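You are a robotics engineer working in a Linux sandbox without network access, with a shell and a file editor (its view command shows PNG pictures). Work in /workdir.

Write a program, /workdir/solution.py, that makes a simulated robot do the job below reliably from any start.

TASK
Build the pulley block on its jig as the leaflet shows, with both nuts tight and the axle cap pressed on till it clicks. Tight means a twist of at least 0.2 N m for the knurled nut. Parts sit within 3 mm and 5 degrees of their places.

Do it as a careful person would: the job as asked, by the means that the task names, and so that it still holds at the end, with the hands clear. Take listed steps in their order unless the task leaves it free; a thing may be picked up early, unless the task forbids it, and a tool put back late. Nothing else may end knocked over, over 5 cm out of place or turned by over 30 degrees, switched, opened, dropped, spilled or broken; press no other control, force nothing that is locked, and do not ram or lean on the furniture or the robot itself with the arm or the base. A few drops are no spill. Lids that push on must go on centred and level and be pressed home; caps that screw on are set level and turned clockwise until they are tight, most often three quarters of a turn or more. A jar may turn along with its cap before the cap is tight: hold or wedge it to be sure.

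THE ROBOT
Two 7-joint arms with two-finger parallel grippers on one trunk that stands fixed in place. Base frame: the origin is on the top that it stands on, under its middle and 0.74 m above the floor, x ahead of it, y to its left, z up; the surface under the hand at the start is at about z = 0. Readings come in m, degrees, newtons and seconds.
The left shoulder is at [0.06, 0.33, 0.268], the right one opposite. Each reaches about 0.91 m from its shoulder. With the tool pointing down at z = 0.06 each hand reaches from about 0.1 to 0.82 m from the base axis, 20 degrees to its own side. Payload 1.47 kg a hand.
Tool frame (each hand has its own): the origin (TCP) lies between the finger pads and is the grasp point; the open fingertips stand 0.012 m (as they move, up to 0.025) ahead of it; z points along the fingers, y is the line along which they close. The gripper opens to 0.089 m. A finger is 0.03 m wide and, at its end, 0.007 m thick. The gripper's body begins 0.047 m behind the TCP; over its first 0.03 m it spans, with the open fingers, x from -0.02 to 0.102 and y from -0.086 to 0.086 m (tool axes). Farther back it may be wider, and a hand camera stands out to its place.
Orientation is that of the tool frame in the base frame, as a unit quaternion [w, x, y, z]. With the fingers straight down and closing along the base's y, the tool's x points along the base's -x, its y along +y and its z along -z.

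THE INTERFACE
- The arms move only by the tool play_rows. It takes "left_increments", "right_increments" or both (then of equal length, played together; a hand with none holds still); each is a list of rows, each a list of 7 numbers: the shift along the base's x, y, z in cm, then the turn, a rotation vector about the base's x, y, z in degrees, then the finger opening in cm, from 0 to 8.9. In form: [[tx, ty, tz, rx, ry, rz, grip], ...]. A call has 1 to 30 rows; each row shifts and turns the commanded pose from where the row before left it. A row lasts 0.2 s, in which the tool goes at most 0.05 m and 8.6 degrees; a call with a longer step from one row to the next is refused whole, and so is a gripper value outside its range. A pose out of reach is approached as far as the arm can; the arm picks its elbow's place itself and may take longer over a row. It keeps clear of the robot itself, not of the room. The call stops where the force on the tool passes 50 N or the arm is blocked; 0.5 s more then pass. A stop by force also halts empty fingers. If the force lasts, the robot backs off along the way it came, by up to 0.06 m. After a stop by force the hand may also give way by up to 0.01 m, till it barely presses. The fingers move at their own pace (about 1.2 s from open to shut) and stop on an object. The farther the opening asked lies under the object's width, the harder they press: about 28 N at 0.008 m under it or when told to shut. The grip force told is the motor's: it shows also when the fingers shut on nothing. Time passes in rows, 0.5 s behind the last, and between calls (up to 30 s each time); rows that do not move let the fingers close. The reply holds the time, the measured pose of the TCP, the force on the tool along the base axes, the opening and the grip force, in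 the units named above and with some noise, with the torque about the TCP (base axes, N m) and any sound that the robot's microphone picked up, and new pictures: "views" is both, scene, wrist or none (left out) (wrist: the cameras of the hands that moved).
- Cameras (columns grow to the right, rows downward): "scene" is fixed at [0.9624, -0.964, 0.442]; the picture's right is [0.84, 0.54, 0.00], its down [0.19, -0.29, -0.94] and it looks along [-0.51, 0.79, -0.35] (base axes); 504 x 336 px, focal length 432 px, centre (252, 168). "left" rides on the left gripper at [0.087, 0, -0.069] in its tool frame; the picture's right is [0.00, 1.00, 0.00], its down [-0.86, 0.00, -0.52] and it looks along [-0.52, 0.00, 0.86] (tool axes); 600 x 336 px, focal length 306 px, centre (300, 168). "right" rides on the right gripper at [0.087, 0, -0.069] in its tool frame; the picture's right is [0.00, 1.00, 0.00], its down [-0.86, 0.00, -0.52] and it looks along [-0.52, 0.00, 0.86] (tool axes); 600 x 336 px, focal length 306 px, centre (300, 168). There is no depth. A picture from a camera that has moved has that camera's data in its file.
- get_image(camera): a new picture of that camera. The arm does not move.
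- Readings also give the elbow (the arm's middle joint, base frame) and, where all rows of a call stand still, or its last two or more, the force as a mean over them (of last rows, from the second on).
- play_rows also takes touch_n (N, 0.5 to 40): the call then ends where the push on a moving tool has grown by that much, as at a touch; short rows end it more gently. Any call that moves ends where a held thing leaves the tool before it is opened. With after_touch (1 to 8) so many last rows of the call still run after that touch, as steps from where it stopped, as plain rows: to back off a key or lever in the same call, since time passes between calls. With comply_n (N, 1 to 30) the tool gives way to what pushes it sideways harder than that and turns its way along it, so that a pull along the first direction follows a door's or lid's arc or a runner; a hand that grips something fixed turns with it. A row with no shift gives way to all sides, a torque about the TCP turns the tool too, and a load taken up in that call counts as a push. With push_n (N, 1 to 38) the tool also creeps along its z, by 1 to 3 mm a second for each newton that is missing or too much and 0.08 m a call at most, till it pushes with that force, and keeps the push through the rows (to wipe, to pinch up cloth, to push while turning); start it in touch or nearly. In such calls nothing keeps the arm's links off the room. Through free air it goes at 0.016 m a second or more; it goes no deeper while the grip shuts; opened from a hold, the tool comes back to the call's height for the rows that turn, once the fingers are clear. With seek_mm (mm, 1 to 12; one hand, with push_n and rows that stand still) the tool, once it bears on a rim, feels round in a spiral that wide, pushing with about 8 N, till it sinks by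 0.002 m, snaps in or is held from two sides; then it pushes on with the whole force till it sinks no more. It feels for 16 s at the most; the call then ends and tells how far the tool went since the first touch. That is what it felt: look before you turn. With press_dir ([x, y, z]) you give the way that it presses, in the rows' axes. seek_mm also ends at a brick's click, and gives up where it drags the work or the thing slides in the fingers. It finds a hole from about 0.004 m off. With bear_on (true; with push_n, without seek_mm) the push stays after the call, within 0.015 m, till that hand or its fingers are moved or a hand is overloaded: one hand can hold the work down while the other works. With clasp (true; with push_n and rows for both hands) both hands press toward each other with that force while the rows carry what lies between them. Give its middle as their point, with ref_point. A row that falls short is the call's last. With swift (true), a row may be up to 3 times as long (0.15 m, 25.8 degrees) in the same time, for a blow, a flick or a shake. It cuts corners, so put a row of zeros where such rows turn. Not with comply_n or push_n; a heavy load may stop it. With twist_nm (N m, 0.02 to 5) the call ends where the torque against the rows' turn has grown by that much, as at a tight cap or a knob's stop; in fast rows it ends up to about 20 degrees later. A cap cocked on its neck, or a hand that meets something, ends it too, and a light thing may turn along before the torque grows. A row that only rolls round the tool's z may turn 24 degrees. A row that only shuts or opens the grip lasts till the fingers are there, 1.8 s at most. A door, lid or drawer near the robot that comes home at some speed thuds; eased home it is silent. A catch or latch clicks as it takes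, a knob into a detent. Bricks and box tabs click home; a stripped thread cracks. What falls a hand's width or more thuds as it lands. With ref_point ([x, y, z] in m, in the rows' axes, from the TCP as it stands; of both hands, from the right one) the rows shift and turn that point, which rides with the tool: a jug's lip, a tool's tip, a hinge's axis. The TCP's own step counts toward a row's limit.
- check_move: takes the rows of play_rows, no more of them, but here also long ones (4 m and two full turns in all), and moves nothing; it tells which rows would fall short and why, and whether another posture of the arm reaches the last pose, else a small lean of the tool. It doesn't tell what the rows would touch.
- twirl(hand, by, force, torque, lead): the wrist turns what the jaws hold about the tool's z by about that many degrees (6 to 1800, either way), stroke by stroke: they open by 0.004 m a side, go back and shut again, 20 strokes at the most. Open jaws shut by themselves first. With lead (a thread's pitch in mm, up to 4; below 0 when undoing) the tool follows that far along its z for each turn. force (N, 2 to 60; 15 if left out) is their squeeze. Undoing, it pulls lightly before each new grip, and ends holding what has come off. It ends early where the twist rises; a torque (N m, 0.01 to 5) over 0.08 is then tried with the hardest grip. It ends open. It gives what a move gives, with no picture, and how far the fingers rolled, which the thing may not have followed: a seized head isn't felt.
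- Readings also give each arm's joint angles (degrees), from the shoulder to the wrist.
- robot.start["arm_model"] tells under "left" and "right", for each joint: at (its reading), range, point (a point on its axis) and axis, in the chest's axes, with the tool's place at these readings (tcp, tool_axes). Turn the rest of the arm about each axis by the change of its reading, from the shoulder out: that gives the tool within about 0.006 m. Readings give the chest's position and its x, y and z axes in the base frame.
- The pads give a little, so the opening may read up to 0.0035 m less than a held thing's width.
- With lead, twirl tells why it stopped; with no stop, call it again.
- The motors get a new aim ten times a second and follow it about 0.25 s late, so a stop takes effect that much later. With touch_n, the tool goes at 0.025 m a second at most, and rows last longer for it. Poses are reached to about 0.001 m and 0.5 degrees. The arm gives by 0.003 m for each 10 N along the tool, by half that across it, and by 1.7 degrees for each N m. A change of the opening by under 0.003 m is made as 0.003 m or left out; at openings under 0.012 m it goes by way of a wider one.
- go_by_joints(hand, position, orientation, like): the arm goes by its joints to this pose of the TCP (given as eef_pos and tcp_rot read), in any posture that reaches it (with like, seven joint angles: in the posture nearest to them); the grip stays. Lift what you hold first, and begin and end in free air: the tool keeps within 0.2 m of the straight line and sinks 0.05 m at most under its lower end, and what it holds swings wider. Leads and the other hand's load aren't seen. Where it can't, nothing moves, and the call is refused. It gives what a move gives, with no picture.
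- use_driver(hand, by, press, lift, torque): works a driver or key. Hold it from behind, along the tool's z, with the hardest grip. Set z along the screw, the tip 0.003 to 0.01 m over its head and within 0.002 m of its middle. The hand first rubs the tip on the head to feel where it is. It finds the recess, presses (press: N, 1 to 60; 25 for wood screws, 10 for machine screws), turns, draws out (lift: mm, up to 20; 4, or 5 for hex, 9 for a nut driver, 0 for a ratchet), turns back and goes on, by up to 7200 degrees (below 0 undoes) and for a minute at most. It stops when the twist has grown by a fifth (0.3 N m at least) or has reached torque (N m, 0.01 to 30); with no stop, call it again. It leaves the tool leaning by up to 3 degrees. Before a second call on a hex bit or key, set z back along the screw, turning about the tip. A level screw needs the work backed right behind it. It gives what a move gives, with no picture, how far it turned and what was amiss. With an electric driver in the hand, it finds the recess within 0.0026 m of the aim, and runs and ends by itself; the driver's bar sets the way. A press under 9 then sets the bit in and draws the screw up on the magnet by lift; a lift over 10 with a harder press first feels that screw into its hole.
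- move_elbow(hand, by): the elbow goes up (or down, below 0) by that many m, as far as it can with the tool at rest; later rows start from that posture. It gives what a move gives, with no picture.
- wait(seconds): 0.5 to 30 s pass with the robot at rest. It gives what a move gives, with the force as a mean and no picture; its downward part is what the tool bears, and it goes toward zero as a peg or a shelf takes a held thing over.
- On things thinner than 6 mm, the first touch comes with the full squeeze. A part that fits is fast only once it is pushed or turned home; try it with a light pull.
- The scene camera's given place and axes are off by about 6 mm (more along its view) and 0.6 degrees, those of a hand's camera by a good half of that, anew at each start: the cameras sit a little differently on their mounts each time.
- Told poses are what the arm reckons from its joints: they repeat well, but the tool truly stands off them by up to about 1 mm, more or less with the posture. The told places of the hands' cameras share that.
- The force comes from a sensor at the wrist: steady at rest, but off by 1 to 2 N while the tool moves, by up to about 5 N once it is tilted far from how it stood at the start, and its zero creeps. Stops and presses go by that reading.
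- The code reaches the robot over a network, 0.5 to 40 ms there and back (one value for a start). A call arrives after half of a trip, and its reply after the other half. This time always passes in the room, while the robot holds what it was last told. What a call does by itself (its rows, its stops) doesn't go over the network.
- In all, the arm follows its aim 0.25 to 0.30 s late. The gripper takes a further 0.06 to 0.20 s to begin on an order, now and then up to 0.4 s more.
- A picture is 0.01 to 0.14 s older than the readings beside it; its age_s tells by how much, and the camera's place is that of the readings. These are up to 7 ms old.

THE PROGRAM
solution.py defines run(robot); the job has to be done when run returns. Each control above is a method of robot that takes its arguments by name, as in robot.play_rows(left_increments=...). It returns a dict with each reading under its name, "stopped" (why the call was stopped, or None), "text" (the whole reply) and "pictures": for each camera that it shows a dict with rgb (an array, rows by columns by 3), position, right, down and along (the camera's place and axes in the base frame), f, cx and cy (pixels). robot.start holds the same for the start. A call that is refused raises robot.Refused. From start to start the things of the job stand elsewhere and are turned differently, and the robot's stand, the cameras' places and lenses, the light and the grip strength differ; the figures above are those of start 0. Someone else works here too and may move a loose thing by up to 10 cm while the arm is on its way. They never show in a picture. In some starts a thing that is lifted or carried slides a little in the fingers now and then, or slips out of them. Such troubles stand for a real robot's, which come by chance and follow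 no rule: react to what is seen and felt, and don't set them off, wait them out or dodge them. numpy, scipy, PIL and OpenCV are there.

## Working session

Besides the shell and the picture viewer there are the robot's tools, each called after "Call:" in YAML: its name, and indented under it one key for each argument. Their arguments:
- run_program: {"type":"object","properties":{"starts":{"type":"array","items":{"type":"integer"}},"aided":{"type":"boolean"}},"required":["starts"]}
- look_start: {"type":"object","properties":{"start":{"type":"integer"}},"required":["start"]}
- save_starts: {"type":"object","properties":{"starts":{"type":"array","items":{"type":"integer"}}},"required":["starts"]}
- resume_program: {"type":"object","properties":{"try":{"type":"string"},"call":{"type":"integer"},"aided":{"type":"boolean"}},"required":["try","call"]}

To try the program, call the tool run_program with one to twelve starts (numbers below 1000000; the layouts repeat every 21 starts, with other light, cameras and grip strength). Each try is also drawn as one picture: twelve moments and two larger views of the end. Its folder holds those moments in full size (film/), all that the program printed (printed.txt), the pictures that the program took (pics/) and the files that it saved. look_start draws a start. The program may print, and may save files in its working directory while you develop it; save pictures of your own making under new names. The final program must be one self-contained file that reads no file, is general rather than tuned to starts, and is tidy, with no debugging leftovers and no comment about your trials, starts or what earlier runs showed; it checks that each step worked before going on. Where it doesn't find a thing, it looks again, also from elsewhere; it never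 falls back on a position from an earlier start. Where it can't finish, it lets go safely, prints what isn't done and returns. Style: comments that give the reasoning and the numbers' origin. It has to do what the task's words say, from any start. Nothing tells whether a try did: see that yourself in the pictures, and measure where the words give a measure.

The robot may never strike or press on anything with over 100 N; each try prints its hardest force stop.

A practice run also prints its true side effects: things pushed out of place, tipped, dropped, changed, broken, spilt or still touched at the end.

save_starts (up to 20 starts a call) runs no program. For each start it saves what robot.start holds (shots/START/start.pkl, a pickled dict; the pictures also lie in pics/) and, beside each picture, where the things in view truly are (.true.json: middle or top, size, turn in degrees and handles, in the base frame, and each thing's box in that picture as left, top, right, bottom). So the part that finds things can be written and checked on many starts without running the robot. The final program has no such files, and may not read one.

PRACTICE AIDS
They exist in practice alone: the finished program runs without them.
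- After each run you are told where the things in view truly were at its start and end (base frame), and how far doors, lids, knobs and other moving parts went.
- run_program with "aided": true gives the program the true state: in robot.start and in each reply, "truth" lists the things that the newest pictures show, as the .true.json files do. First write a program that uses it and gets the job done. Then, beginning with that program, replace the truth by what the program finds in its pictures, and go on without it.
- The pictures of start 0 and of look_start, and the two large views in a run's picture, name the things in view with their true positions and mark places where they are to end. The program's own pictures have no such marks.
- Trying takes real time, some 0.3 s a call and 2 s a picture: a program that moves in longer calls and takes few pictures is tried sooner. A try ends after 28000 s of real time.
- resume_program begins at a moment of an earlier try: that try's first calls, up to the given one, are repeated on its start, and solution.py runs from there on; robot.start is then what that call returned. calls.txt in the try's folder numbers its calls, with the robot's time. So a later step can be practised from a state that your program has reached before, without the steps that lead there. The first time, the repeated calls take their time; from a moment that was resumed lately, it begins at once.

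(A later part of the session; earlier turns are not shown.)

```bash
cd /workdir; cat src/c_shapes.py src/d_view.py
```

```text
# ---------------------------------------------------------------- the things
# Sizes were measured in the hand cameras' pictures and with the jaws. Outlines are given in mm.

def arc(x, y, radius, first=0, last=360, count=28):
    angles = np.radians(first + (last - first) * (np.arange(count) + 0.5) / count)
    return np.c_[x + radius * np.cos(angles), y + radius * np.sin(angles)]


def line(start, end, count):
    return np.array(start) + np.outer((np.arange(count) + 0.5) / count, np.subtract(end, start))


def rim(curve, z, up, outer=True, crisp=False, hole=False):
    """The edge between a level face and its wall; the curve runs counter-clockwise. An outer
    edge shows where it bounds the thing, a crisp one wherever its face is in view.
    A row: point, tangent, the face's normal, the wall's normal, outer, crisp."""
    tangent = np.c_[unit(np.gradient(curve, axis=0, edge_order=2)), np.zeros(len(curve))]
    wall = np.cross(tangent, Z) * (-1 if hole else 1)
    each = np.ones((len(curve), 1))
    return np.c_[curve * MM, each * z * MM, tangent, each * Z * up, wall, each * [outer, crisp]]


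def slab(curves, bottom, top, crisp=False):
    return [rim(curve, z, up, crisp=crisp) for curve in curves for z, up in ((bottom, -1), (top, 1))]


def bore(x, radius, half_height):
    return [rim(arc(x, 0, radius, count=14), up * half_height, up, False, True, True) for up in (-1, 1)]


def rod(path, radius, half_height=None):
    """A round or oval bar along a path. A row: point, tangent, half axes along x, y and z."""
    path = np.c_[path, np.zeros(len(path))][:, :3]
    half = np.tile([radius, radius, half_height or radius], (len(path), 1))
    return np.c_[path * MM, unit(np.gradient(path, axis=0, edge_order=2)), half * MM]


def post(x, y, radius, bottom, top, count=7):
    return rod(line((x, y, bottom), (x, y, top), count), radius)


def board(x, y, half_x, half_y, top):
    corners = np.array([[1, 1], [-1, 1], [-1, -1], [1, -1], [1, 1]]) * [half_x, half_y] + [x, y]
    return slab([line(a, b, 12) for a, b in zip(corners, corners[1:])], 0, top)


def sheet(x, y, half_x, half_y, top, spacing):
    """Points all over a level rectangle, its edges included."""
    steps = [np.linspace(-half, half, int(2 * half / spacing) + 2) for half in (half_x, half_y)]
    return (np.array(list(product(*steps, [top]))) + [x, y, 0]) * MM


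def column(foot, radius, top):
    """Points all round an upright cylinder, given in m."""
    return np.array([[x, y, z] for (x, y), z in product(arc(foot[0], foot[1], radius), np.linspace(0, top, 12))])


def cover(discs, points):
    """How far (mm) points of a part's frame lie outside its discs; below 0 is inside."""
    discs = np.array(discs)
    return (np.linalg.norm(points[..., None, :2] / MM - discs[:, :2], axis=-1) - discs[:, 2]).min(-1)


class Shape:
    """The edges and round walls of a thing, from which its outline in any view follows."""

    def __init__(self, rims, rods=()):
        self.rims = np.vstack(rims)
        self.rods = np.vstack(rods) if rods else np.zeros((0, 9))

    def outline(self, eye):
        """Points, tangents and outward directions of what is seen from eye, in the own frame."""
        point, tangent, face, wall, outer, crisp = np.hsplit(self.rims, [3, 6, 9, 12, 13])
        sight = unit(eye - point)
        face_seen, wall_seen = (face * sight).sum(1), (wall * sight).sum(1)
        keep = outer[:, 0] * (face_seen * wall_seen < 0) + crisp[:, 0] * (face_seen > 0.3) > 0
        middle, along, half = np.hsplit(self.rods, [3, 6])
        normal = unit(np.cross(along, eye - middle))
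        offset = half * unit(half * normal)
        sideways = np.tile(np.abs((along * unit(eye - middle)).sum(1)) < 0.93, 2)
        return (np.vstack([point[keep], np.vstack([middle + offset, middle - offset])[sideways]]),
                np.vstack([tangent[keep], np.vstack([along, along])[sideways]]),
                np.vstack([(wall + face * outer)[keep], np.vstack([normal, -normal])[sideways]]))


@dataclass(eq=False)
class Kind:
    """A kind of part. Its frame lies at half its height, z along its bore, x along its length."""
    name: str
    colour: str
    height: float
    shape: Shape
    discs: list                 # (x, y, radius) in mm, which together cover it as seen from above
    hole: tuple = (0, 0, 0)     # where the bore is that goes on the pin
    two_faced: bool = True      # either face may be up

    @property
    def round(self):
        return len(self.discs) == 1

    @property
    def radius(self):
        return MM * max(np.hypot(x, y) + r for x, y, r in self.discs)


def ring(name, colour, radius, hole, height, rim_height, walled):
    half = rim_height / 2
    shape = Shape(slab([arc(0, 0, radius)], -half, half, crisp=height > 5) + bore(0, hole, height / 2),
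                  [post(0, 0, radius, -half, half, 5)] if walled else [])
    return Kind(name, colour, height * MM, shape, [(0, 0, radius)])


PITCH = 0.048                       # from the axle to each stud
AXLE_TOP, STUD_TOP, CHEEK_TOP = 0.096, 0.104, 0.028


def plate_outline():
    """The hull of a circle of 29 mm in the middle and one of 14 mm at each end."""
    slant = np.degrees(np.arccos((29 - 14.1) / 47.6))
    normal = np.array([np.cos(np.radians(slant)), np.sin(np.radians(slant))])
    flank = line([47.6, 0] + 14.1 * normal, 29 * normal, 10)
    half = [arc(47.6, 0, 14.1, -slant, slant, 10), flank, arc(0, 0, 29, slant, 180 - slant, 4), flank[::-1] * [-1, 1]]
    return half + [-curve for curve in half]


def plate(name, colour, height, two_faced):
    holes = [edge for x in (-48, 0, 48) for edge in bore(x, 4.4, height / 2)]
    discs = [(x, 0, 29 - abs(x) * 14.9 / 47.6) for x in np.linspace(-47.6, 47.6, 13)]
    return Kind(name, colour, height * MM, Shape(slab(plate_outline(), -height / 2, height / 2) + holes), discs,
                two_faced=two_faced)


def forging(name, colour, boss_x, path, radius, two_faced):
    """A bent bar, 16 mm high, with a boss of 18 mm that goes on a stud."""
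    free = (50, 310) if boss_x < 0 else (-130, 130)
    rims = slab([arc(boss_x, 0, 8.8, *free, 24)], -8, 8, crisp=True) + bore(boss_x, 4.5, 8)
    discs = [(boss_x, 0, 9)] + [(x, y, radius) for x, y in path]
    return Kind(name, colour, 0.016, Shape(rims, [rod(path, radius, 8), post(boss_x, 0, 8.8, -8, 8, 3)]), discs,
                (boss_x * MM, 0, 0), two_faced)


BUSH = ring("bush", "bronze", 7.8, 4.3, 16, 15, True)
SPACER = ring("spacer", "steel", 6.8, 4.4, 16, 15.6, True)
SHEAVE = ring("sheave", "dark", 25.9, 8.8, 14.4, 13, False)
WASHER = ring("washer", "steel", 12, 4.3, 1.6, 1.6, False)
DIVIDER = plate("divider", "white", 3, True)
CHEEK = plate("outer cheek", "red", 4, False)
EYE = forging("rope eye", "dark", 17.5, arc(-9.4, 0, 12.4, 40, 320, 20), 4.2, True)
HOOK = forging("hook", "yellow", -43, np.vstack([line((-33, 0), (-14.5, 0), 4), line((-14.5, 0), (4.8, 16), 6),
                                                 arc(18.9, 0, 20.75, 126, -112, 20)]), 7.8, False)
# The nut is a knurled disc on a short collar; the cap is closed and bevelled at its top.
NUT = Kind("nut", "yellow", 0.014, Shape(
    slab([arc(0, 0, 13.5)], -1.5, 6.5, crisp=True) + bore(0, 4.3, 6.5) + [rim(arc(0, 0, 8), -7, -1, False, True)],
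    [post(0, 0, 13.5, -1.5, 6.5, 3)]), [(0, 0, 13.5)], two_faced=False)
CAP = Kind("cap", "dark", 0.015, Shape(
    slab([arc(0, 0, 8.6, count=16)], -7, 4) + [rim(arc(0, 0, 7), 7.5, 1, crisp=True)] + 2 * bore(0, 4.4, 7)[:1],
    [post(0, 0, 8.6, -7, 4, 4)]), [(0, 0, 8.9)], two_faced=False)
KINDS = (BUSH, SPACER, SHEAVE, WASHER, DIVIDER, CHEEK, EYE, HOOK, NUT, CAP)

# The fixtures have their frames on the bench, x along their length. A box: x, y, half sizes, top.
JIG_BOXES = [(0, 0, 170, 45, 12), (0, 0, 150, 45, 24), (-110, -4, 36, 37, 47), (110, -4, 36, 37, 47)]
PLATE_RACK_BOXES = [(0, 0, 140, 50, 6), (0, -24, 140, 5, 18), (0, 24, 140, 5, 18)]
WASHER_RACK_BOXES = [(0, 0, 59, 20, 5), (-30, 0, 5, 20, 15), (30, 0, 5, 20, 15)]
PINS = [(-48, STUD_TOP / MM), (0, AXLE_TOP / MM), (48, STUD_TOP / MM)]
STUDDED_CHEEK = Shape(slab(plate_outline(), 24, 28) + [rim(arc(x, 0, 3, count=20), top, 1) for x, top in PINS],
                      [post(x, 0, 4, 34, top - 3, 14) for x, top in PINS])


@dataclass(eq=False)
class Part:
    kind: Kind
    pose: Pose
    score: float = 0.0
    sure: bool = False      # measured from two places, or put there by the robot

    def points(self):
        """Points all over its two faces."""
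        face = np.vstack([arc(x, y, r * share, count=int(2 * r * share + 4))
                          for (x, y, r), share in product(self.kind.discs, (0.5, 1))]) * MM
        return self.pose(np.vstack([np.c_[face, np.full(len(face), up * self.kind.height / 2)] for up in (-1, 1)]))

    def contains(self, point):
        local = self.pose.inverse()(point)
        return cover(self.kind.discs, local) < 1 and abs(local[2]) < self.kind.height / 2 + 0.0003


@dataclass(eq=False)
class Fixture:
    """The jig or a rack. The first of its boxes is its board."""
    boxes: list
    pose: Pose

    def points(self):
        return self.pose(np.vstack([sheet(*box, 2.5) for box in self.boxes]))

    def spans(self, points, margin):
        return (np.abs(self.pose.inverse()(points)[..., :2]) < np.multiply(self.boxes[0][2:4], MM) + margin).all(-1)


# ---------------------------------------------------------------- pictures

# The hand camera in the tool frame, as told. The true one is fitted at each start.
MOUNT = Pose(np.array([0.0866, 0, -0.069]), turn(Y * -31.13) @ turn(Z * 90))
BENCH_COLOUR = np.float32([0.83, 1.0, 0.885]) * 120    # the bench's green where the leaflet is white
CELL = 0.002
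GRID_X, GRID_Y = np.meshgrid(np.arange(0.06, 0.74, CELL), np.arange(-0.72, 0.72, CELL), indexing="ij")


def ramp(value, zero, one):
    return np.clip((value - zero) / (one - zero), 0, 1)


def sample(image, uv, how=cv2.INTER_LINEAR):
    uv = uv.astype(np.float32)
    flat = uv.ndim == 2
    values = cv2.remap(image, uv[None] if flat else uv, None, how)
    return values[0] if flat else values


def colour_maps(rgb):
    """How well each pixel fits each material, from 0 to 1. The warm ones are told apart by
    hue, which a reflection of the lamps does not change."""
    red, green, blue = cv2.split(cv2.GaussianBlur(rgb, (0, 0), 0.7) + 6)
    most = np.maximum(np.maximum(red, green), blue)
    warmth = (red - blue) / most
    hue = (green - blue) / np.maximum(red - blue, 1)        # 0 is red, 1 is yellow
    greenness = (green - 0.5 * red - 0.5 * blue) / most
    grey = ramp(greenness, 0.085, 0.045) * ramp(warmth, 0.3, 0.18)
    warm = ramp(warmth, 0.2, 0.35)
    return {
        "bench": ramp(greenness, 0.03, 0.06) * ramp(warmth, 0.12, 0.06),
        "red": warm * ramp(hue, 0.3, 0.2),
        "wood": warm * ramp(hue, 0.3, 0.4) * ramp(hue, 0.8, 0.7),
        "bronze": warm * ramp(hue, 0.2, 0.3) * ramp(hue, 0.68, 0.56),
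        "yellow": warm * ramp(hue, 0.58, 0.68),
        "white": grey * ramp(green, 90, 120),
        "steel": grey * ramp(green, 45, 85),
        "dark": np.maximum(grey * ramp(green, 150, 110), ramp(most, 50, 35)),
    }


class View:
    """A hand camera's picture, balanced on the bench's colour, with the camera's place."""

    def __init__(self, reply, side, lens):
        picture = reply["pictures"][side]
        axes = Rotation.from_matrix(np.c_[picture["right"], picture["down"], picture["along"]]).as_matrix()
        self.tool = Pose(np.array(reply[side + "_eef_pos"], float), axes @ MOUNT.R.T)
        self.told_f, self.centre = picture["f"], np.array([picture["cx"], picture["cy"]]) - 0.5
        self.width = reply[side + "_grip_width"]
        rgb = np.asarray(picture["rgb"], np.float32)
        pixels = rgb[::4, ::4].reshape(-1, 3)
        bench = pixels[(pixels[:, 1] > 0.53 * (pixels[:, 0] + pixels[:, 2])) & (pixels[:, 1] > np.maximum(pixels[:, 0], 40))]
        if len(bench) > 0.08 * len(pixels):
            lens.gains = BENCH_COLOUR / np.median(bench, axis=0)
        self.rgb = rgb * lens.gains
        self.maps = colour_maps(self.rgb)
        self.lab = cv2.GaussianBlur(cv2.cvtColor(self.rgb / 300, cv2.COLOR_RGB2Lab) * np.float32([1, 1.5, 1.5]), (0, 0), 0.6)
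        # Each pixel's edge direction as (cos 2a, sin 2a), shorter where the edge is faint.
        du, dv = cv2.Sobel(self.lab, -1, 1, 0) / 8, cv2.Sobel(self.lab, -1, 0, 1) / 8
        uu, vv, uv = (du * du).sum(2), (dv * dv).sum(2), (du * dv).sum(2)
        self.grain = np.dstack([uu - vv, 2 * uv]) / (uu + vv + 6)[..., None]
        self.correct(lens.errors)
        self.mask_fingers()

    def correct(self, errors):
        """Apply the mount's errors: shift (mm), turn (degrees), focal length (percent)."""
        self.camera = (self.tool @ MOUNT).nudged(errors)
        self.f = self.told_f * (1 + errors[6] / 100)

    def mask(self, corners):
        """Disregard the pixels that this convex body takes up."""
        corners = corners[(corners - self.camera.p) @ self.camera.R[:, 2] > 0.02]
        if len(corners):
            hull = cv2.convexHull(self.project(corners).round().astype(np.int32))
            cv2.polylines(cv2.fillConvexPoly(self.clear, hull, 0), [hull], True, 0, 2)

    def mask_fingers(self):
        self.clear = np.zeros(self.rgb.shape[:2], np.float32)
        self.clear[3:-3, 3:-3] = 1
        tip, inner = tip_reach(self.width), self.width / 2
        for sign, (back, thick, wide) in product((1, -1), FINGER_STEPS):
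            across = (sign * inner, sign * (inner + thick + MM))
            self.mask(self.tool(list(product((-wide, wide), across, (tip - back + MM, -0.03)))))

    def project(self, points):
        local = (points - self.camera.p) @ self.camera.R
        return local[..., :2] / np.maximum(local[..., 2:], 0.005) * self.f + self.centre

    def ray(self, uv):
        return unit(self.camera.R @ np.append((uv - self.centre) / self.f, 1))

    def sees(self, point):
        return sample(self.clear, self.project(point[None]))[0] > 0.5

    def from_above(self, colour, z):
        """A colour map laid on the bench's grid at height z, and which cells are in view."""
        uv = self.project(np.dstack([GRID_X, GRID_Y, np.full_like(GRID_X, z)]))
        return sample(self.maps[colour] * self.clear, uv), sample(self.clear, uv)

    def outline(self, shape, pose):
        """A shape's outline: its points in the own frame, their pixels and outward normals."""
        points, tangents, outward = shape.outline(pose.inverse()(self.camera.p))
        uv = self.project(pose(points))
        normals = unit(self.project(pose(points + 1e-4 * tangents)) - uv)[:, ::-1] * [1, -1]
        normals *= np.sign(((self.project(pose(points + 1e-4 * outward)) - uv) * normals).sum(1, keepdims=True))
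        return points, uv, normals

    def support(self, uv, normals, colour):
        """For outline points: is there an edge of that direction, and that colour inside it?"""
        double = np.stack([normals[..., 0]**2 - normals[..., 1]**2, 2 * normals[..., 0] * normals[..., 1]], -1)
        clear = sample(self.clear, uv)
        return (sample(self.grain, uv) * double).sum(-1) * clear, sample(self.maps[colour], uv - 2.2 * normals) * clear

    def slide(self, uv, normals, colour, reach):
        """The shift within reach (pixels) at which a whole outline fits best."""
        steps = np.linspace(-reach, reach, min(2 * int(reach / 1.5) + 1, 35))
        shifts = np.array(list(product(steps, steps)))
        edge, inside = self.support(uv + shifts[:, None], normals, colour)
        outside = sample(self.maps[colour], uv + shifts[:, None] + 3 * normals)
        return shifts[(edge + 0.6 * inside - 0.4 * outside).mean(1).argmax()]

    def nearest_edges(self, uv, normals, reach):
        """Along each normal, the offset (pixels) of the sharpest step within reach; nan if none."""
        steps = np.arange(-reach - 0.75, reach + 0.76, 0.25)
        path = uv[:, None] + steps[:, None] * normals[:, None]
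        beside = (normals[:, ::-1] * [0.7, -0.7])[:, None]
        profile = sum(sample(self.lab, path + k * beside, cv2.INTER_CUBIC) for k in (-1, 0, 1)) / 3
        slope = np.linalg.norm(profile[:, 4:] - profile[:, :-4], axis=2)
        before, peak, after = slope[:, :-2], slope[:, 1:-1], slope[:, 2:]
        height = np.where((peak >= before) & (peak > after), peak, 0)
        at = np.arange(len(uv)), height.argmax(1)
        offset = steps[3:-3][at[1]] + 0.125 * (after - before)[at] / np.maximum((2 * peak - before - after)[at], 1e-6)
        return np.where((height[at] > 1.2) & (sample(self.clear, path).min(1) > 0.5), offset, np.nan)


# A finger from its tip upward: how far back each step begins, its thickness, its half width.
FINGER_STEPS = [(0, 0.007, 0.015), (0.017, 0.012, 0.015), (0.038, 0.018, 0.017)]


@dataclass
class Lens:
    """What is known about one hand's camera at this start."""
    errors: np.ndarray = field(default_factory=lambda: np.zeros(7))
    gains: np.ndarray = field(default_factory=lambda: np.ones(3, np.float32))


def fit(views, shape, colour, place, spread, slides, reaches):
    """Fit an outline to the edges in some views. place(x) gives the pose for the unknowns x,
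    which are expected within spread of 0. It goes in rounds, each with its reach in pixels:
    first the outline slides as a whole, then each point finds its own edge. Gives x and a
    score from 0 to 1. One more unknown takes up how much blur and shade make outlines grow."""
    free = np.flatnonzero(spread)
    x, growth = np.zeros(len(spread)), 0.0
    stiffness = np.diag(1 / np.append(np.asarray(spread, float)[free], 0.3)**2)
    for done, reach in enumerate(slides + reaches):
        pose, aims = place(x), []
        for view in views:
            points, uv, normals = view.outline(shape, pose)
            if done < len(slides):
                offset = normals @ view.slide(uv, normals, colour, reach)
            else:
                offset = view.nearest_edges(uv, normals, reach)
            ok = np.isfinite(offset)
            aims.append((view, points[ok], normals[ok], (uv * normals).sum(1)[ok] + offset[ok]))

        def misses(unknowns):
            at = place(unknowns)
            return np.concatenate([(view.project(at(points)) * normals).sum(1) - aim for view, points, normals, aim in aims])

        miss = misses(x)
        slopes = np.array([(misses(x + 0.01 * e) - miss) / 0.01 for e in np.eye(len(x))[free]] + [np.ones(len(miss))]).T
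        known, step = np.append(x[free], growth), np.zeros(len(free) + 1)
        for tolerance in np.maximum(0.35, reach * np.array([1, 0.5, 0.25, 0.2, 0.2])):
            weighted = slopes.T / (1 + ((miss + growth + slopes @ step) / tolerance)**2)
            step = -np.linalg.solve(weighted @ slopes + stiffness, weighted @ (miss + growth) + stiffness @ known)
        x[free] += step[:-1]
        growth += step[-1]
    pose, scores = place(x), []
    for view in views:
        _, uv, normals = view.outline(shape, pose)
        near = np.nan_to_num(np.exp(-0.5 * ((view.nearest_edges(uv, normals, 2) - np.clip(growth, -0.5, 0.5)) / 0.8)**2))
        edge, inside = view.support(uv, normals, colour)
        count = max(sample(view.clear, uv).sum(), 0.5 * len(uv))
        scores.append((edge.clip(0) * near).sum() / count * ramp(inside.sum() / count, -0.1, 0.5))
    return x, float(np.mean(scores))


def fit_pose(views, shape, colour, guess, spread, slides, reaches):
    """Fit a pose; spread is for the shift (mm) and the turn (degrees) along the base's axes."""
    def place(x):
        return Pose(guess.p + x[:3] * MM, turn(x[3:]) @ guess.R)

    x, score = fit(views, shape, colour, place, spread, slides, reaches)
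    return place(x), score


def calibrate(views, jig):
    """The camera's errors and the jig's pose together, from views of the studded cheek from
    all round. As the hand turns, the mount's error turns with it and the jig does not."""
    def place(x):
        for view in views:
            view.correct(x[3:])
        return jig.nudged([x[0], x[1], 0, 0, 0, x[2]])

    x, score = fit(views, STUDDED_CHEEK, "red", place, [20, 20, 3, 5, 5, 15, 0.5, 0.5, 0.5, 0.3], (40, 16, 8), (4, 2, 1.5, 1.5))
    return x[3:], place(x), score
```

```bash
cd /workdir; cat src/e_find.py src/f_bench.py
```

```text
# ---------------------------------------------------------------- finding things

UPRIGHT, UPSIDE_DOWN = np.eye(3), turn(X * 180)
# A true part scores 0.4 to 0.9, as shine and shade hide some of its edges; chance edges score less.
FAIR_SCORE = 0.3


def patch(radius):
    steps = np.arange(-round(radius / CELL), round(radius / CELL) + 1) * CELL
    return np.dstack([*np.meshgrid(steps, steps, indexing="ij"), np.zeros((len(steps),) * 2)])


def stencils(kind):
    """Matched filters: the part's footprint less a band round it, for each way it can lie."""
    yaws = [0] if kind.round else range(0, 360 if any(kind.hole) else 180, 15)
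    filters = []
    for yaw, face in product(yaws, [UPRIGHT, UPSIDE_DOWN] if kind is HOOK else [UPRIGHT]):
        axes = turn(Z * yaw) @ face
        distance = cover(kind.discs, patch(kind.radius + 0.01) @ axes)
        inside, band = distance < 0, (distance > 4) & (distance < 10)
        filters.append((axes, np.float32(inside / inside.sum() - band / band.sum())))
    return filters


STENCILS = {kind: stencils(kind) for kind in KINDS}
USUAL_HEIGHT = {DIVIDER: 0.0195, CHEEK: 0.02, WASHER: 0.012}        # these come on racks


def blobs(view, kind, most=8):
    """Poses at which a patch has the kind's colour and size, the best first."""
    z = USUAL_HEIGHT.get(kind, kind.height / 2)
    share, seen = view.from_above(kind.colour, kind.height if kind is SPACER else z)     # its wall mirrors the bench
    column, row, width, height = cv2.boundingRect(np.uint8(seen > 0.5))
    window = np.s_[row:row + height, column:column + width]
    if not width:
        return []
    answers = np.array([cv2.filter2D(share[window], -1, stencil, borderType=cv2.BORDER_CONSTANT) for _, stencil in STENCILS[kind]])
    best, found = answers.max(0), []
    while len(found) < most and best.max() > 0.15:
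        i, j = np.unravel_index(best.argmax(), best.shape)
        found.append(Pose(np.array([GRID_X[window][i, j], GRID_Y[window][i, j], z]), STENCILS[kind][answers[:, i, j].argmax()][0]))
        cv2.circle(best, (int(j), int(i)), int(np.clip(2 * kind.radius, 0.016, 0.045) / CELL), 0, -1)
    return found


def weed(parts):
    """Keep one reading of each place. A large part explains away the small ones that its
    bosses and holes resemble."""
    kept = []
    for part in sorted(parts, key=lambda part: -part.score * (1 + min(part.kind.radius, 0.03) / 0.02) - 3 * part.sure):
        own_place = all(apart(part.pose.p, other.pose.p) > 0.012
                        and cover(other.kind.discs, other.pose.inverse()(part.pose.p)) > 2 for other in kept)
        if part.sure or own_place and part.score > FAIR_SCORE:
            kept.append(part)
    return kept


def match(views, kind, guess, spread, slides=()):
    """Fit a part. The ends of a long one may be far off, as its turn is only guessed to 8 degrees."""
    reaches = (10, 6, 4, 2, 1.5) if kind.radius > 0.04 and slides else (3, 2, 1.5, 1.5)
    return Part(kind, *fit_pose(views, kind.shape, kind.colour, guess, spread, slides, reaches))


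def glance(view):
    """All parts in one view, taken to lie level at their usual heights."""
    return weed([match([view], kind, guess, [10, 10, 8 * (kind in USUAL_HEIGHT), 0, 0, 10], (6,))
                 for kind in KINDS for guess in blobs(view, kind)])


def crossing(views, points):
    """Where the cameras' sight lines through these points meet, and by how much they miss."""
    across = [np.eye(3) - np.outer(*[unit(point - view.camera.p)] * 2) for view, point in zip(views, points)]
    middle = np.linalg.lstsq(sum(across), sum(a @ point for a, point in zip(across, points)), rcond=None)[0]
    return middle, np.linalg.norm(across[0] @ (middle - points[0]))


def identify(views, kind, guess, floors):
    """How a part lies near this guess: level on one of these floors, or, as after a fall, on
    its side or leaning. The less likely a reading, the more clearly it has to fit best."""
    def reading(axes, z, spread, doubt):
        sight = guess.p - views[-1].camera.p
        part = match(views, kind, Pose(guess.p + sight * (z - guess.p[2]) / sight[2], axes), spread, (12, 4))
        return part.score - doubt, part

    level = [10, 10, 0, 0, 0, 10 * (not kind.round)]
    readings = [reading(guess.R, floor + kind.height / 2, level, 0) for floor in floors]
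    if kind in (NUT, CAP):
        readings += [reading(UPSIDE_DOWN, floor + kind.height / 2, level, 0.03) for floor in floors]
    if all(score < (0.7 if kind.height < 0.005 else 0.55) for score, _ in readings):
        readings.append(reading(guess.R, guess.p[2], [15] * 3 + [15 * (kind.radius > 0.01)] * 3, 0.06))
        readings += [reading(turn(turn(Z * toward) @ X * 25) @ guess.R, guess.p[2], [15] * 6, 0.1)
                     for toward in range(0, 360, 60)]
        if kind.round and kind is not WASHER:
            readings += [reading(turn(Z * toward) @ turn(Y * 90), floor + kind.radius, [10, 10, 0, 0, 0, 15], 0.03)
                         for floor, toward in product(floors, range(0, 180 if kind.two_faced else 360, 15))]
    return max(readings, key=lambda scored: scored[0])[1]


def examine(views, kind, near, within, ground):
    """The parts of one kind that two views agree on. ground holds the points of all that is known."""
    parts = []
    for first, second in product(*[blobs(view, kind) for view in views]):
        point, miss = crossing(views, [first.p, second.p])
        if miss < 0.003 + kind.radius / 10 and -0.012 < point[2] < 0.12 and apart(point, near) < within:
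            tops = np.unique(np.append(ground[apart(ground.T, point) < kind.radius + 0.004, 2], 0).round(3))
            floors = tops[np.abs(tops + kind.height / 2 - point[2]) < 0.014 + kind.radius / 5]
            parts.append(identify(views, kind, Pose(point, second.R), floors))
    return weed([part for part in parts if part.points()[:, 2].min() > -0.004])


def read_label(views, cheek):
    """The outer cheek's outline is the same turned by half; its label belongs on its -y side."""
    def whiteness(y):
        strip = cheek.pose(line((-15, y, 2), (15, y, 2), 20) * MM)
        return sum(sample(view.maps["white"] - view.maps["red"], view.project(strip)).mean() for view in views)

    if whiteness(18) > whiteness(-18) + 0.5:
        cheek.pose = cheek.pose.nudged([0, 0, 0, 0, 0, 180])


def mosaic(views, colour, z):
    """A map of where any of the views shows this colour, taken to lie at height z."""
    return np.max([view.from_above(colour, z)[0] for view in views], axis=0)


def locate(views, colour, half, facing, beside=None):
    """Where a rectangle of this colour and these half sizes (mm) lies with bare bench round it.
    Its x axis is the one nearer to facing. beside is a fixture that it is not."""
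    bare = mosaic(views, "bench", 0)
    solid = mosaic(views, colour, 0.01) * (1 - bare)
    if beside:
        solid[beside.spans(np.dstack([GRID_X, GRID_Y, 0 * GRID_X]), 0.01)] = 0
    cells = patch(np.hypot(*half) * MM + 0.016)

    def best_place(yaw):
        outside = (np.abs(cells @ turn(Z * yaw))[..., :2] / MM - half).max(-1)
        core = ramp(outside, 1, -1)
        answer = sum(cv2.filter2D(image, -1, np.float32(area / area.sum()), borderType=cv2.BORDER_CONSTANT)
                     for image, area in ((solid - bare, core), (bare, (outside < 12) - core)))
        return answer.max(), yaw, answer.argmax()

    rough = max(map(best_place, range(facing - 90, facing + 90, 10)))[1]
    likeness, yaw, cell = max(map(best_place, range(rough - 6, rough + 7)))
    if likeness < 0.9:      # of 2; plates hide half of their rack, and the leaflet the bench behind it
        raise Trouble("the jig, the racks and the leaflet were not all found")
    return Pose(np.array([GRID_X.flat[cell], GRID_Y.flat[cell], 0]), turn(Z * yaw))


# ---------------------------------------------------------------- what stands where

# At this height of the TCP a held part passes 25 mm over the studs.
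HOVER = 0.16
# The leaflet stands like a tent: half sizes of its footprint, and its profile from back to front (mm).
LEAFLET_HALF, LEAFLET_PROFILE = (98, 208), ([-98, -50, 98], [0, 265, 0])
ARM_FOOT_RADIUS, WRIST_RADIUS = 0.065, 0.05


def room(points, pose, opening, width):
    """The least distance from the points to the gripper while it closes from opening to width.
    What is lower than the fingertips is ground, and does not count."""
    tip, half = tip_reach(width), opening / 2
    lowest = pose(list(product((-0.015, 0.015), (-half, half), [tip])))[:, 2].min()
    if lowest < -0.0003:
        return lowest
    local = pose.inverse()(points[points[:, 2] > lowest + 0.0003])
    local[:, 1] = np.abs(local[:, 1])
    local = local[(local[:, 1] < 0.11) & (np.abs(local[:, 0] - 0.025) < 0.1)]
    boxes = [([-wide, width / 2, -0.047], [wide, half + thick, tip - back]) for back, thick, wide in FINGER_STEPS]
    boxes += [([-0.02, -1, -0.2], [0.102, max(0.052, half + 0.042), -0.047]),      # body and camera
              ([-0.055, -1, -0.2], [0, 0.035, -0.07])]                             # cable socket and flange
    return min(np.maximum(low - local, local - high).max(1).min(initial=0.02) for low, high in boxes)


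def nearest_pose(side, pose, allowed=lambda pose: True):
    """The nearest pose on the line from the shoulder that the arm can take, or None."""
    out = unit((pose.p - shoulder(side)) * [1, 1, 0])
    tries = (pose.shifted(out * cm / 100) for cm in sorted(range(-14, 25), key=abs))
    return next((near for near in tries if posture(side, near) and allowed(near)), None)


class Bench:
    """The fixtures, the loose parts and those on the jig, as found in the pictures."""

    def __init__(self, views, jig):
        self.bare = mosaic(views, "bench", 0)
        self.jig, self.racks = Fixture(JIG_BOXES, jig), []
        for boxes in (WASHER_RACK_BOXES, PLATE_RACK_BOXES):
            rough = locate(views, "wood", boxes[0][2:4], 0, self.jig)
            pose, _ = fit_pose(views, Shape(board(*boxes[0])), "wood", rough, [3, 3, 0, 0, 0, 2], (), (4, 2, 2))
            self.racks.append(Fixture(boxes, pose))
        tent = sheet(0, 0, *LEAFLET_HALF, 0, 4)
        tent[:, 2] = np.interp(tent[:, 0] / MM, *LEAFLET_PROFILE) * MM
        self.tall = [locate(views, "white", LEAFLET_HALF, 0)(tent)]
        self.tall += [column(shoulder(side), ARM_FOOT_RADIUS, 0.1) for side in SIDES]
        pins = [column(jig([x * MM, 0, 0]), 0.004, top * MM) for x, top in PINS]
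        self.fixed = np.vstack(self.tall + pins + [fixture.points() for fixture in [self.jig] + self.racks])
        self.built = [Part(CHEEK, jig.at_height(CHEEK_TOP - CHEEK.height / 2))]
        self.loose = []
        for view in views:
            self.note(view)

    def points(self, near, without=()):
        points = np.vstack([self.fixed] + [part.points() for part in self.loose + self.built if part not in without])
        return points[apart(points.T, near) < 0.36]

    def can_lie(self, part, view):
        """Parts lie on wood or have bench beside them; the floor and the robot have neither."""
        around = np.c_[arc(*part.pose.p[:2], part.kind.radius + 0.01), np.zeros(28)]
        return (sample(view.maps["bench"] * view.clear, view.project(around)).mean() > 0.25
                or any(fixture.spans(part.pose.p, 0.01) for fixture in [self.jig] + self.racks))

    def mask(self, view):
        for body in self.tall:
            view.mask(body)

    def note(self, view):
        """Bring the list of loose parts up to date with one view; someone may have moved one."""
        def gone(part):
            uv = view.project(part.points())
            return sample(view.maps["bench"] * view.clear, uv).mean() > 0.9

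        self.mask(view)
        seen = [part for part in glance(view) if self.can_lie(part, view) and not self.jig.spans(part.pose.p, 0.003)
                and (part.kind in USUAL_HEIGHT or not any(rack.spans(part.pose.p, 0.003) for rack in self.racks))]
        self.loose = weed([part for part in self.loose if not gone(part)] + seen)

    def study(self, views, kind, near, within):
        """The loose parts of one kind near a place, measured from two views; they replace what was known."""
        for view in views:
            self.mask(view)
        ground = np.vstack([fixture.points() for fixture in [self.jig] + self.racks] + [part.points() for part in self.built])
        larger = [part for part in self.loose if part.kind.radius > 1.5 * kind.radius]
        parts = [part for part in examine(views, kind, near, within, ground) if self.can_lie(part, views[-1])
                 and not any(other.contains(part.pose.p) for other in self.built + larger if other.kind.radius >= kind.radius)]
        for part in parts:
            part.sure = True
            if kind is CHEEK:
                read_label(views, part)
            self.loose = [other for other in self.loose if apart(other.pose.p, part.pose.p) > 0.012] + [part]
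        return parts

    def hover(self, side, pose):
        """A pose above this one, between which the arm can fly and the hand turn: its camera
        sweeps a circle of 0.115 m from 0.047 m over the TCP, or lower if the hand leans."""
        pose = pose.at_height(max(HOVER, pose.p[2] + 0.02))
        high = self.fixed[self.fixed[:, 2] > pose.p[2] + (0.035 if pose.tilt > 175 else -0.01)]
        return nearest_pose(side, pose, lambda near: apart(high.T, near.p).min(initial=1) > 0.125)

    def way_up(self, side, pose):
        """From a pose at a part: clear of its neighbours, where the camera has a good view, and hovering."""
        return [nearest_pose(side, pose.shifted(Z * 0.025)), nearest_pose(side, pose.shifted(Z * 0.055)),
                self.hover(side, pose.shifted(Z * 0.04))]

    def passable(self, side, pose, opening, points):
        """Is the way up free, for the gripper and for the wrist, which comes low if the hand leans far?"""
        way = self.way_up(side, pose)
        if not all(way):
            return False
        wrist = posture(side, pose).wrist
        if min(wrist[2], np.linalg.norm(points - wrist, axis=1).min()) < WRIST_RADIUS + 0.005:
            return False
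        between = [start.shifted((end.p - start.p) * share) for start, end in zip([pose] + way, way) for share in (0.5, 1)]
        return all(room(points, at, opening, opening) > 0 for at in between)

    def free_places(self, kind):
        """Where a part can be put down to be gripped anew. A washer is too thin for the pads
        unless it lies on a rail."""
        loose = np.vstack([part.points() for part in self.loose + self.built])
        if kind is WASHER:
            rails = [rack.pose([(x + along) * MM, y * MM, top * MM]) for rack in self.racks
                     for x, y, half, _, top in rack.boxes[1:] for along in ((-90, -30, 30) if half > 100 else (0,))]
            return [place for place in rails if apart(loose.T, place).min() > 0.022]
        wide = 2 * int((kind.radius + 0.025) / CELL) + 1
        free = cv2.blur(self.bare, (wide, wide)) > 0.9
        places = np.dstack([GRID_X, GRID_Y, 0 * GRID_X])[::15, ::15][free[::15, ::15]]
        taken = np.vstack([self.fixed, loose])
        return [place for place in places if apart(taken.T, place).min() > kind.radius + 0.035]
```

```bash
cd /workdir; cat src/g_plan.py; cat dev/wrap.py dev/x_survey.py dev/mk.sh
```

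```text
# ---------------------------------------------------------------- choosing grips

@dataclass(eq=False)
class Step:
    """One part of the leaflet: its kind, its pin (0 is the axle) and the height that it rests on."""
    kind: Kind
    pin: int
    seat: float

    def __str__(self):
        return f"{self.kind.name} on the {('axle', 'left stud', 'right stud')[self.pin]} at {self.seat / MM:.0f} mm"

    def target(self, jig):
        return jig @ Pose(np.array([self.pin * PITCH, 0, self.seat + self.kind.height / 2]) - self.kind.hole, UPRIGHT)

    def tool_pose(self, side, jig, hold):
        """Where the tool stands when a part with this pose in it is seated, or None. Round
        parts go in with the fingers on either side of the row of pins."""
        target = self.target(jig)
        if self.kind.round:
            axis = hold.R[:, 2] * -np.sign(hold.R[2, 2])
            level = turn(np.degrees(np.cross(axis, -Z)))
            poses = [Pose(target.p - axes @ hold.p, axes) for axes in (jig.R @ attitude(yaw) @ level for yaw in (0, 180))]
        else:
            poses = [target.nudged([0, 0, 0, 0, 0, yaw]) @ hold.inverse() for yaw in (0, 180 * (self.kind is DIVIDER))]
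        poses = [pose for pose in poses if posture(side, pose) and posture(side, pose.at_height(HOVER))]
        return min(poses, key=lambda pose: abs(posture(side, pose).joints[6]), default=None)


@dataclass(eq=False)
class Grip:
    """A way to hold a part, in mm."""
    width: float
    depth: float                    # how far the fingertips should reach below the part's middle
    least: float                    # and how far they must: the pads end 2 mm short of them
    plays: tuple = (12, 6)          # how much wider the jaws come down
    point: tuple = (0, 0, 0)
    yaws: tuple = tuple(range(0, 180, 15))     # of the closing line, from the part's y
    firm: bool = True               # if not, it only serves to bring the part to a better place


# The eye and the hook are held close to their centres of mass, or they droop between the pads.
GRIPS = {
    BUSH: [Grip(15.4, 3, -1)], SPACER: [Grip(13.6, 2, -1)], SHEAVE: [Grip(51.5, 5.5, 0, (10, 6))],
    NUT: [Grip(26.5, 4, -1)], CAP: [Grip(17.5, 4.5, -1)], WASHER: [Grip(24, 4.8, 3, (10, 6))],
    DIVIDER: [Grip(58, 5.5, 1, (9, 5), yaws=(0,))], CHEEK: [Grip(58, 6, 1.5, (9, 5), yaws=(0,))],
    EYE: [Grip(32.5, 6, 3, (10, 6), (-9.4, 0, 0), (0, 15, -15, 30, -30)),
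          Grip(17.6, 6, 0, (10, 6), (17.5, 0, 0), (0,), firm=False)],
    HOOK: [Grip(17, 6, 3, (5.5,), (-0.6, 11.2, 0), (37,)),
           Grip(57, 6, 3, (10, 6), (18.9, 0, 0), (0, 15, -15), firm=False)],
}
# A washer that lies flat slips from under the pads. The corners of the fingers get hold of it
# if they are pressed on the ground, with the hand leaning by 30 degrees or more.
CORNER_PINCH = Grip(22, 1.2, 0, (10,), firm=False)
# The camera limits how far the hand can lean one way close to the bench, the cable socket the other way.
PITCH_RANGE = (-30, 65)


@dataclass(eq=False)
class Grasp:
    grip: Grip
    pose: Pose
    opening: float
    cost: float
    side: str = ""

    @property
    def spare(self):
        """How much higher the hand may stay if a finger meets the ground first."""
        return (self.grip.depth - self.grip.least) * MM / -self.pose.R[2, 2]


def righting_pitch(kind, hold):
    """The pitch of the tool that brings a held part nearest to upright, and the tilt that is left."""
    axis = hold.R[:, 2]
    needed = np.degrees(np.arctan2(axis[0], -axis[2]))
    needed = wrap(needed - 45) + 45 if kind in (NUT, CAP) else (needed + 45) % 180 - 45
    if abs(axis[1]) > 0.7 or needed < -45:
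        return 0, 180
    pitch = np.clip(needed, *PITCH_RANGE)
    return pitch, abs(needed - pitch)


def is_square(kind, hold):
    """Is a part so held that it can go on the jig with the fingers pointing down?"""
    upness = abs(hold.R[2, 2]) if kind.round and kind.two_faced else -hold.R[2, 2]
    return upness > np.cos(np.radians(8)) and (not kind.round or abs(hold.p[0]) < 0.004)


def closing_lines(part):
    """Each grip that suits the way a part lies, with each line along which the jaws can close."""
    kind, axis = part.kind, part.pose.R[:, 2]
    first = unit(np.cross(Z, axis)) if kind.round and abs(axis[2]) < 0.999 else part.pose.R[:, 1]
    for grip in GRIPS[kind] + [CORNER_PINCH] * (kind is WASHER):
        if kind.round and (abs(axis[2]) if kind.two_faced else axis[2]) < 0.6:
            grip = replace(grip, depth=min(kind.radius / MM - 1, 6.5), least=3.5)
            yield replace(grip, width=kind.height / MM, least=1, firm=False), axis
        for yaw in grip.yaws:
            yield grip, turn(axis * yaw) @ first


def grasps(part):
    """All grasps of a part, regardless of its surroundings. Those cost least that go straight
    to the jig, then those from which it is set down upright and without a fall."""
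    kind, points = part.kind, part.points()
    for (grip, closing), sign in product(closing_lines(part), (1, -1)):
        if abs(closing[2]) > (0.55 if grip is not CORNER_PINCH else 0.05):
            continue
        closing = closing * sign
        down = unit(closing[2] * closing - Z)
        square = (angle(down, part.pose.R[:, 2], closing) + 90) % 180 - 90
        leans = product({0, -12, 12, -24, 24, round(square) * (abs(square) < 30)}, (0, -5, 5, -10, 10))
        for pitch, aside in product((45, 35, 55), (-14,)) if grip is CORNER_PINCH else leans:
            axes = np.c_[np.cross(closing, down), closing, down] @ turn(Y * pitch)
            in_tool = [aside * MM, 0, tip_reach(grip.width * MM) - grip.depth * MM]
            pose = Pose(part.pose(np.multiply(grip.point, MM)) - axes @ in_tool, axes)
            hold = pose.inverse() @ part.pose
            cost = 0.15 * (180 - pose.tilt) + 0.2 * abs(aside) + 20 * (not grip.firm)
            if aside or not (grip.firm and is_square(kind, hold)):
                righting, tilt = righting_pitch(kind, hold)
                up = attitude(0, righting)[2]
                tips = np.array([[x, 0, tip_reach(grip.width * MM)] for x in (-0.015, 0.015)])
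                fall = (pose.inverse()(points) @ up).min() - (tips @ up).min()
                cost += 30 + 0.4 * tilt + 2 * max(fall / MM, 0)
            for rank, play in enumerate(grip.plays):
                yield Grasp(grip, pose, (grip.width + play) * MM, cost + 7 * rank)


def plan_grasp(bench, part, step, failed, like=None, without=()):
    """The best grasp that an arm can make, or None. It keeps away from grasps that have
    failed, and near to the one it is to be like; else the camera faces away from the shoulder."""
    options = []
    for grasp, side in product(grasps(part), SIDES):
        across = -part.pose.p[1] * SIDES[side]
        if across > 0.2:
            continue
        usual = like.pose.R if like else attitude(heading(part.pose.p - shoulder(side)))
        turned = np.degrees(np.arccos(np.clip((np.trace(usual.T @ grasp.pose.R) - 1) / 2, -1, 1)))
        repeats = sum(apart(old.p, grasp.pose.p) < 0.015 and np.trace(old.R.T @ grasp.pose.R) > 2.7 for old in failed)
        cost = grasp.cost + turned / 30 + 8 * repeats + (10 * (side != like.side) if like else 20 * max(across, 0))
        options.append(replace(grasp, cost=cost, side=side))
    points, best = bench.points(part.pose.p, [part, *without]), None
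    for grasp in sorted(options, key=lambda grasp: grasp.cost):
        if best and grasp.cost >= best.cost:
            break
        sizes = grasp.opening, grasp.grip.width * MM
        if not posture(grasp.side, grasp.pose):
            continue
        clearance = room(points, grasp.pose.shifted(Z * grasp.spare), *sizes) / MM
        if clearance < 0.2:
            continue
        grasp.cost += 0.4 * max(8 - clearance, 0)**2 + 4 * (room(points, grasp.pose, *sizes) < 0)
        hold = grasp.pose.inverse() @ part.pose
        if step and is_square(part.kind, hold) and not step.tool_pose(grasp.side, bench.jig.pose, hold):
            grasp.cost += 30
        if not (best and grasp.cost >= best.cost) and bench.passable(grasp.side, grasp.pose, grasp.opening, points):
            best = grasp
    return best


def plan_rest(bench, side, held, width, start):
    """The pose of the tool in which a held part, or a finger, meets a free place near start."""
    pitch, _ = righting_pitch(held.kind, held.pose)
    tips = [[x, 0, tip_reach(width)] for x in (-0.015, 0.015)]
    up = attitude(0, pitch)[2]
    height = -(np.vstack([held.points()] + tips * (held.kind is not WASHER)) @ up).min()
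    # From 0.33 m off the shoulder, the hand can point straight down at any turn and height.
    places = [place for place in bench.free_places(held.kind) if 0.33 < apart(place, shoulder(side)) < 0.58]
    for place in sorted(places, key=lambda place: apart(place, start.p)):
        points = bench.points(place)
        for yaw in sorted(range(0, 360, 15), key=lambda yaw: abs(wrap(yaw - heading(place - shoulder(side))))):
            axes = attitude(yaw, pitch)
            pose = Pose(place - axes @ held.pose.p * [1, 1, 0] + Z * height, axes)
            if (posture(side, pose) and room(points, pose.shifted(Z * MM), width + 0.012, width) > 0.003
                    and bench.passable(side, pose, width + 0.012, points)):
                return pose
    raise Trouble(f"there is no free place for the {held.kind.name}")


# ================= development wrapper =================
import pickle, time, traceback
LOG = open('log.txt', 'w'); N = [0]; T = [0]; CALL = [0]
def log(*a):
    print(f'[{T[0]:.0f}s c{CALL[0]}]', *a, file=LOG, flush=True)
def fp(P): return f"({P.p[0]*1e3:.1f} {P.p[1]*1e3:.1f} {P.p[2]*1e3:.1f} y{heading(P.R[:,0]):.1f} t{P.tilt:.1f})"
def fo(o):
    if isinstance(o, Pose): return fp(o)
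    if isinstance(o, Part): return f"{o.kind.name}{fp(o.pose)}s{o.score:.2f}"
    if isinstance(o, Grasp): return f"G{o.side}{fp(o.pose)}o{o.opening*1e3:.0f} c{o.cost:.0f}"
    if isinstance(o, Kind): return o.name
    if isinstance(o, (list, tuple)): return '[' + ' '.join(map(fo, o)) + ']'
    if isinstance(o, (float, np.floating)): return f'{o:.4f}'
    if isinstance(o, np.ndarray): return str(o.round(3))
    if isinstance(o, (View, Job, Hand, Bench)): return ''
    return str(o)
def trace(owner, name, extra=lambda *a: '', args=True):
    f = owner[name] if isinstance(owner, dict) else getattr(owner, name)
    def g(*a, **k):
        t = time.process_time()
        try: r = f(*a, **k)
        except Exception as e:
            log(name, fo(a) if args else '', 'RAISED', str(e)[:150]); raise
        log(name, fo(a) if args else '', '->', fo(r), extra(*a), f'cpu{time.process_time()-t:.1f}'); return r
    owner.__setitem__(name, g) if isinstance(owner, dict) else setattr(owner, name, g)
hs = lambda h, *a: f"{fp(h.pose)} w{h.width*1e3:.1f} F{h.force} {fo(h.held)} {h.reply.get('heard','')}"
for n in ('take', 'inspect', 'thread', 'lower', 'press'): trace(Hand, n, hs, n in ('press', 'thread'))
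for n in ('choose', 'search', 'set_down', 'seen_on_pin', 'tighten', 'snap_on', 'attempt', 'recover', 'make_room'): trace(Job, n)
trace(Bench, 'study'); trace(globals(), 'plan_grasp', args=False); trace(globals(), 'plan_rest'); trace(globals(), 'calibrate', args=False); trace(globals(), 'locate', args=False)
trace(Job, 'survey', lambda j: '\n   ' + '\n   '.join(map(fo, j.bench.loose)))
class Spy:
    def __init__(s, r): s.r = r; s.start = r.start; s.Refused = r.Refused; s.hard = None
    def __getattr__(s, n):
        def f(**k):
            L = getattr(s.r, n)(**k); T[0] = L['time_s']; CALL[0] += 1
            if L.get('pictures'):
                M = dict(L); M['pictures'] = {c: dict(p, rgb=cv2.imencode('.png', np.asarray(p['rgb']))[1]) for c, p in L['pictures'].items()}
                pickle.dump(M, open(f'{N[0]:03d}.pkl', 'wb')); log('pic', N[0]); N[0] += 1
            st = L.get('stopped')
            if n == 'twirl' or st and not k.get('touch_n'): log('  ', n, st, L.get('fingers rolled', ''), [L[x + '_eef_pos'] for x in SIDES if x == k.get('hand') or x + '_increments' in k])
            if L.get('heard'): log('   heard', L['heard'])
            h = L.get('hardest press of base, trunk or arm so far')
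            if h != s.hard: s.hard = h; log('   ARM PRESS', h); print('ARM PRESS', h, T[0])
            return L
        return f
_do = Job.do
def do(self, step):
    state = dict(bench=self.bench, todo=len(self.todo), side=self.hand.side, hands={s: (h.lens, h.jig) for s, h in self.hands.items()})
    def enc(o):
        if isinstance(o, Kind): return ('K', o.name)
        if isinstance(o, (Bench, Pose, Part, Fixture, Lens)): return ('O', type(o).__name__, enc(o.__dict__))
        if isinstance(o, dict): return {k: enc(v) for k, v in o.items()}
        if isinstance(o, (list, tuple)): return [enc(v) for v in o]
        return o
    pickle.dump(enc(state), open(f'state{20-len(self.todo):02d}.st', 'wb'))
    log('======', 20 - len(self.todo), step); _do(self, step)
Job.do = do
_run = run
def run(robot):
    try: _run(Spy(robot))
    except Exception: print(traceback.format_exc()[-900:])
    print('t', T[0], 'calls', CALL[0], 'pics', N[0])
def leaflet_steps(): return []
#!/bin/bash
# mk.sh [extra files]: builds solution.py
cd /workdir; cat src/*.py "$@" > solution.py; python -m py_compile solution.py && wc -l solution.py
```

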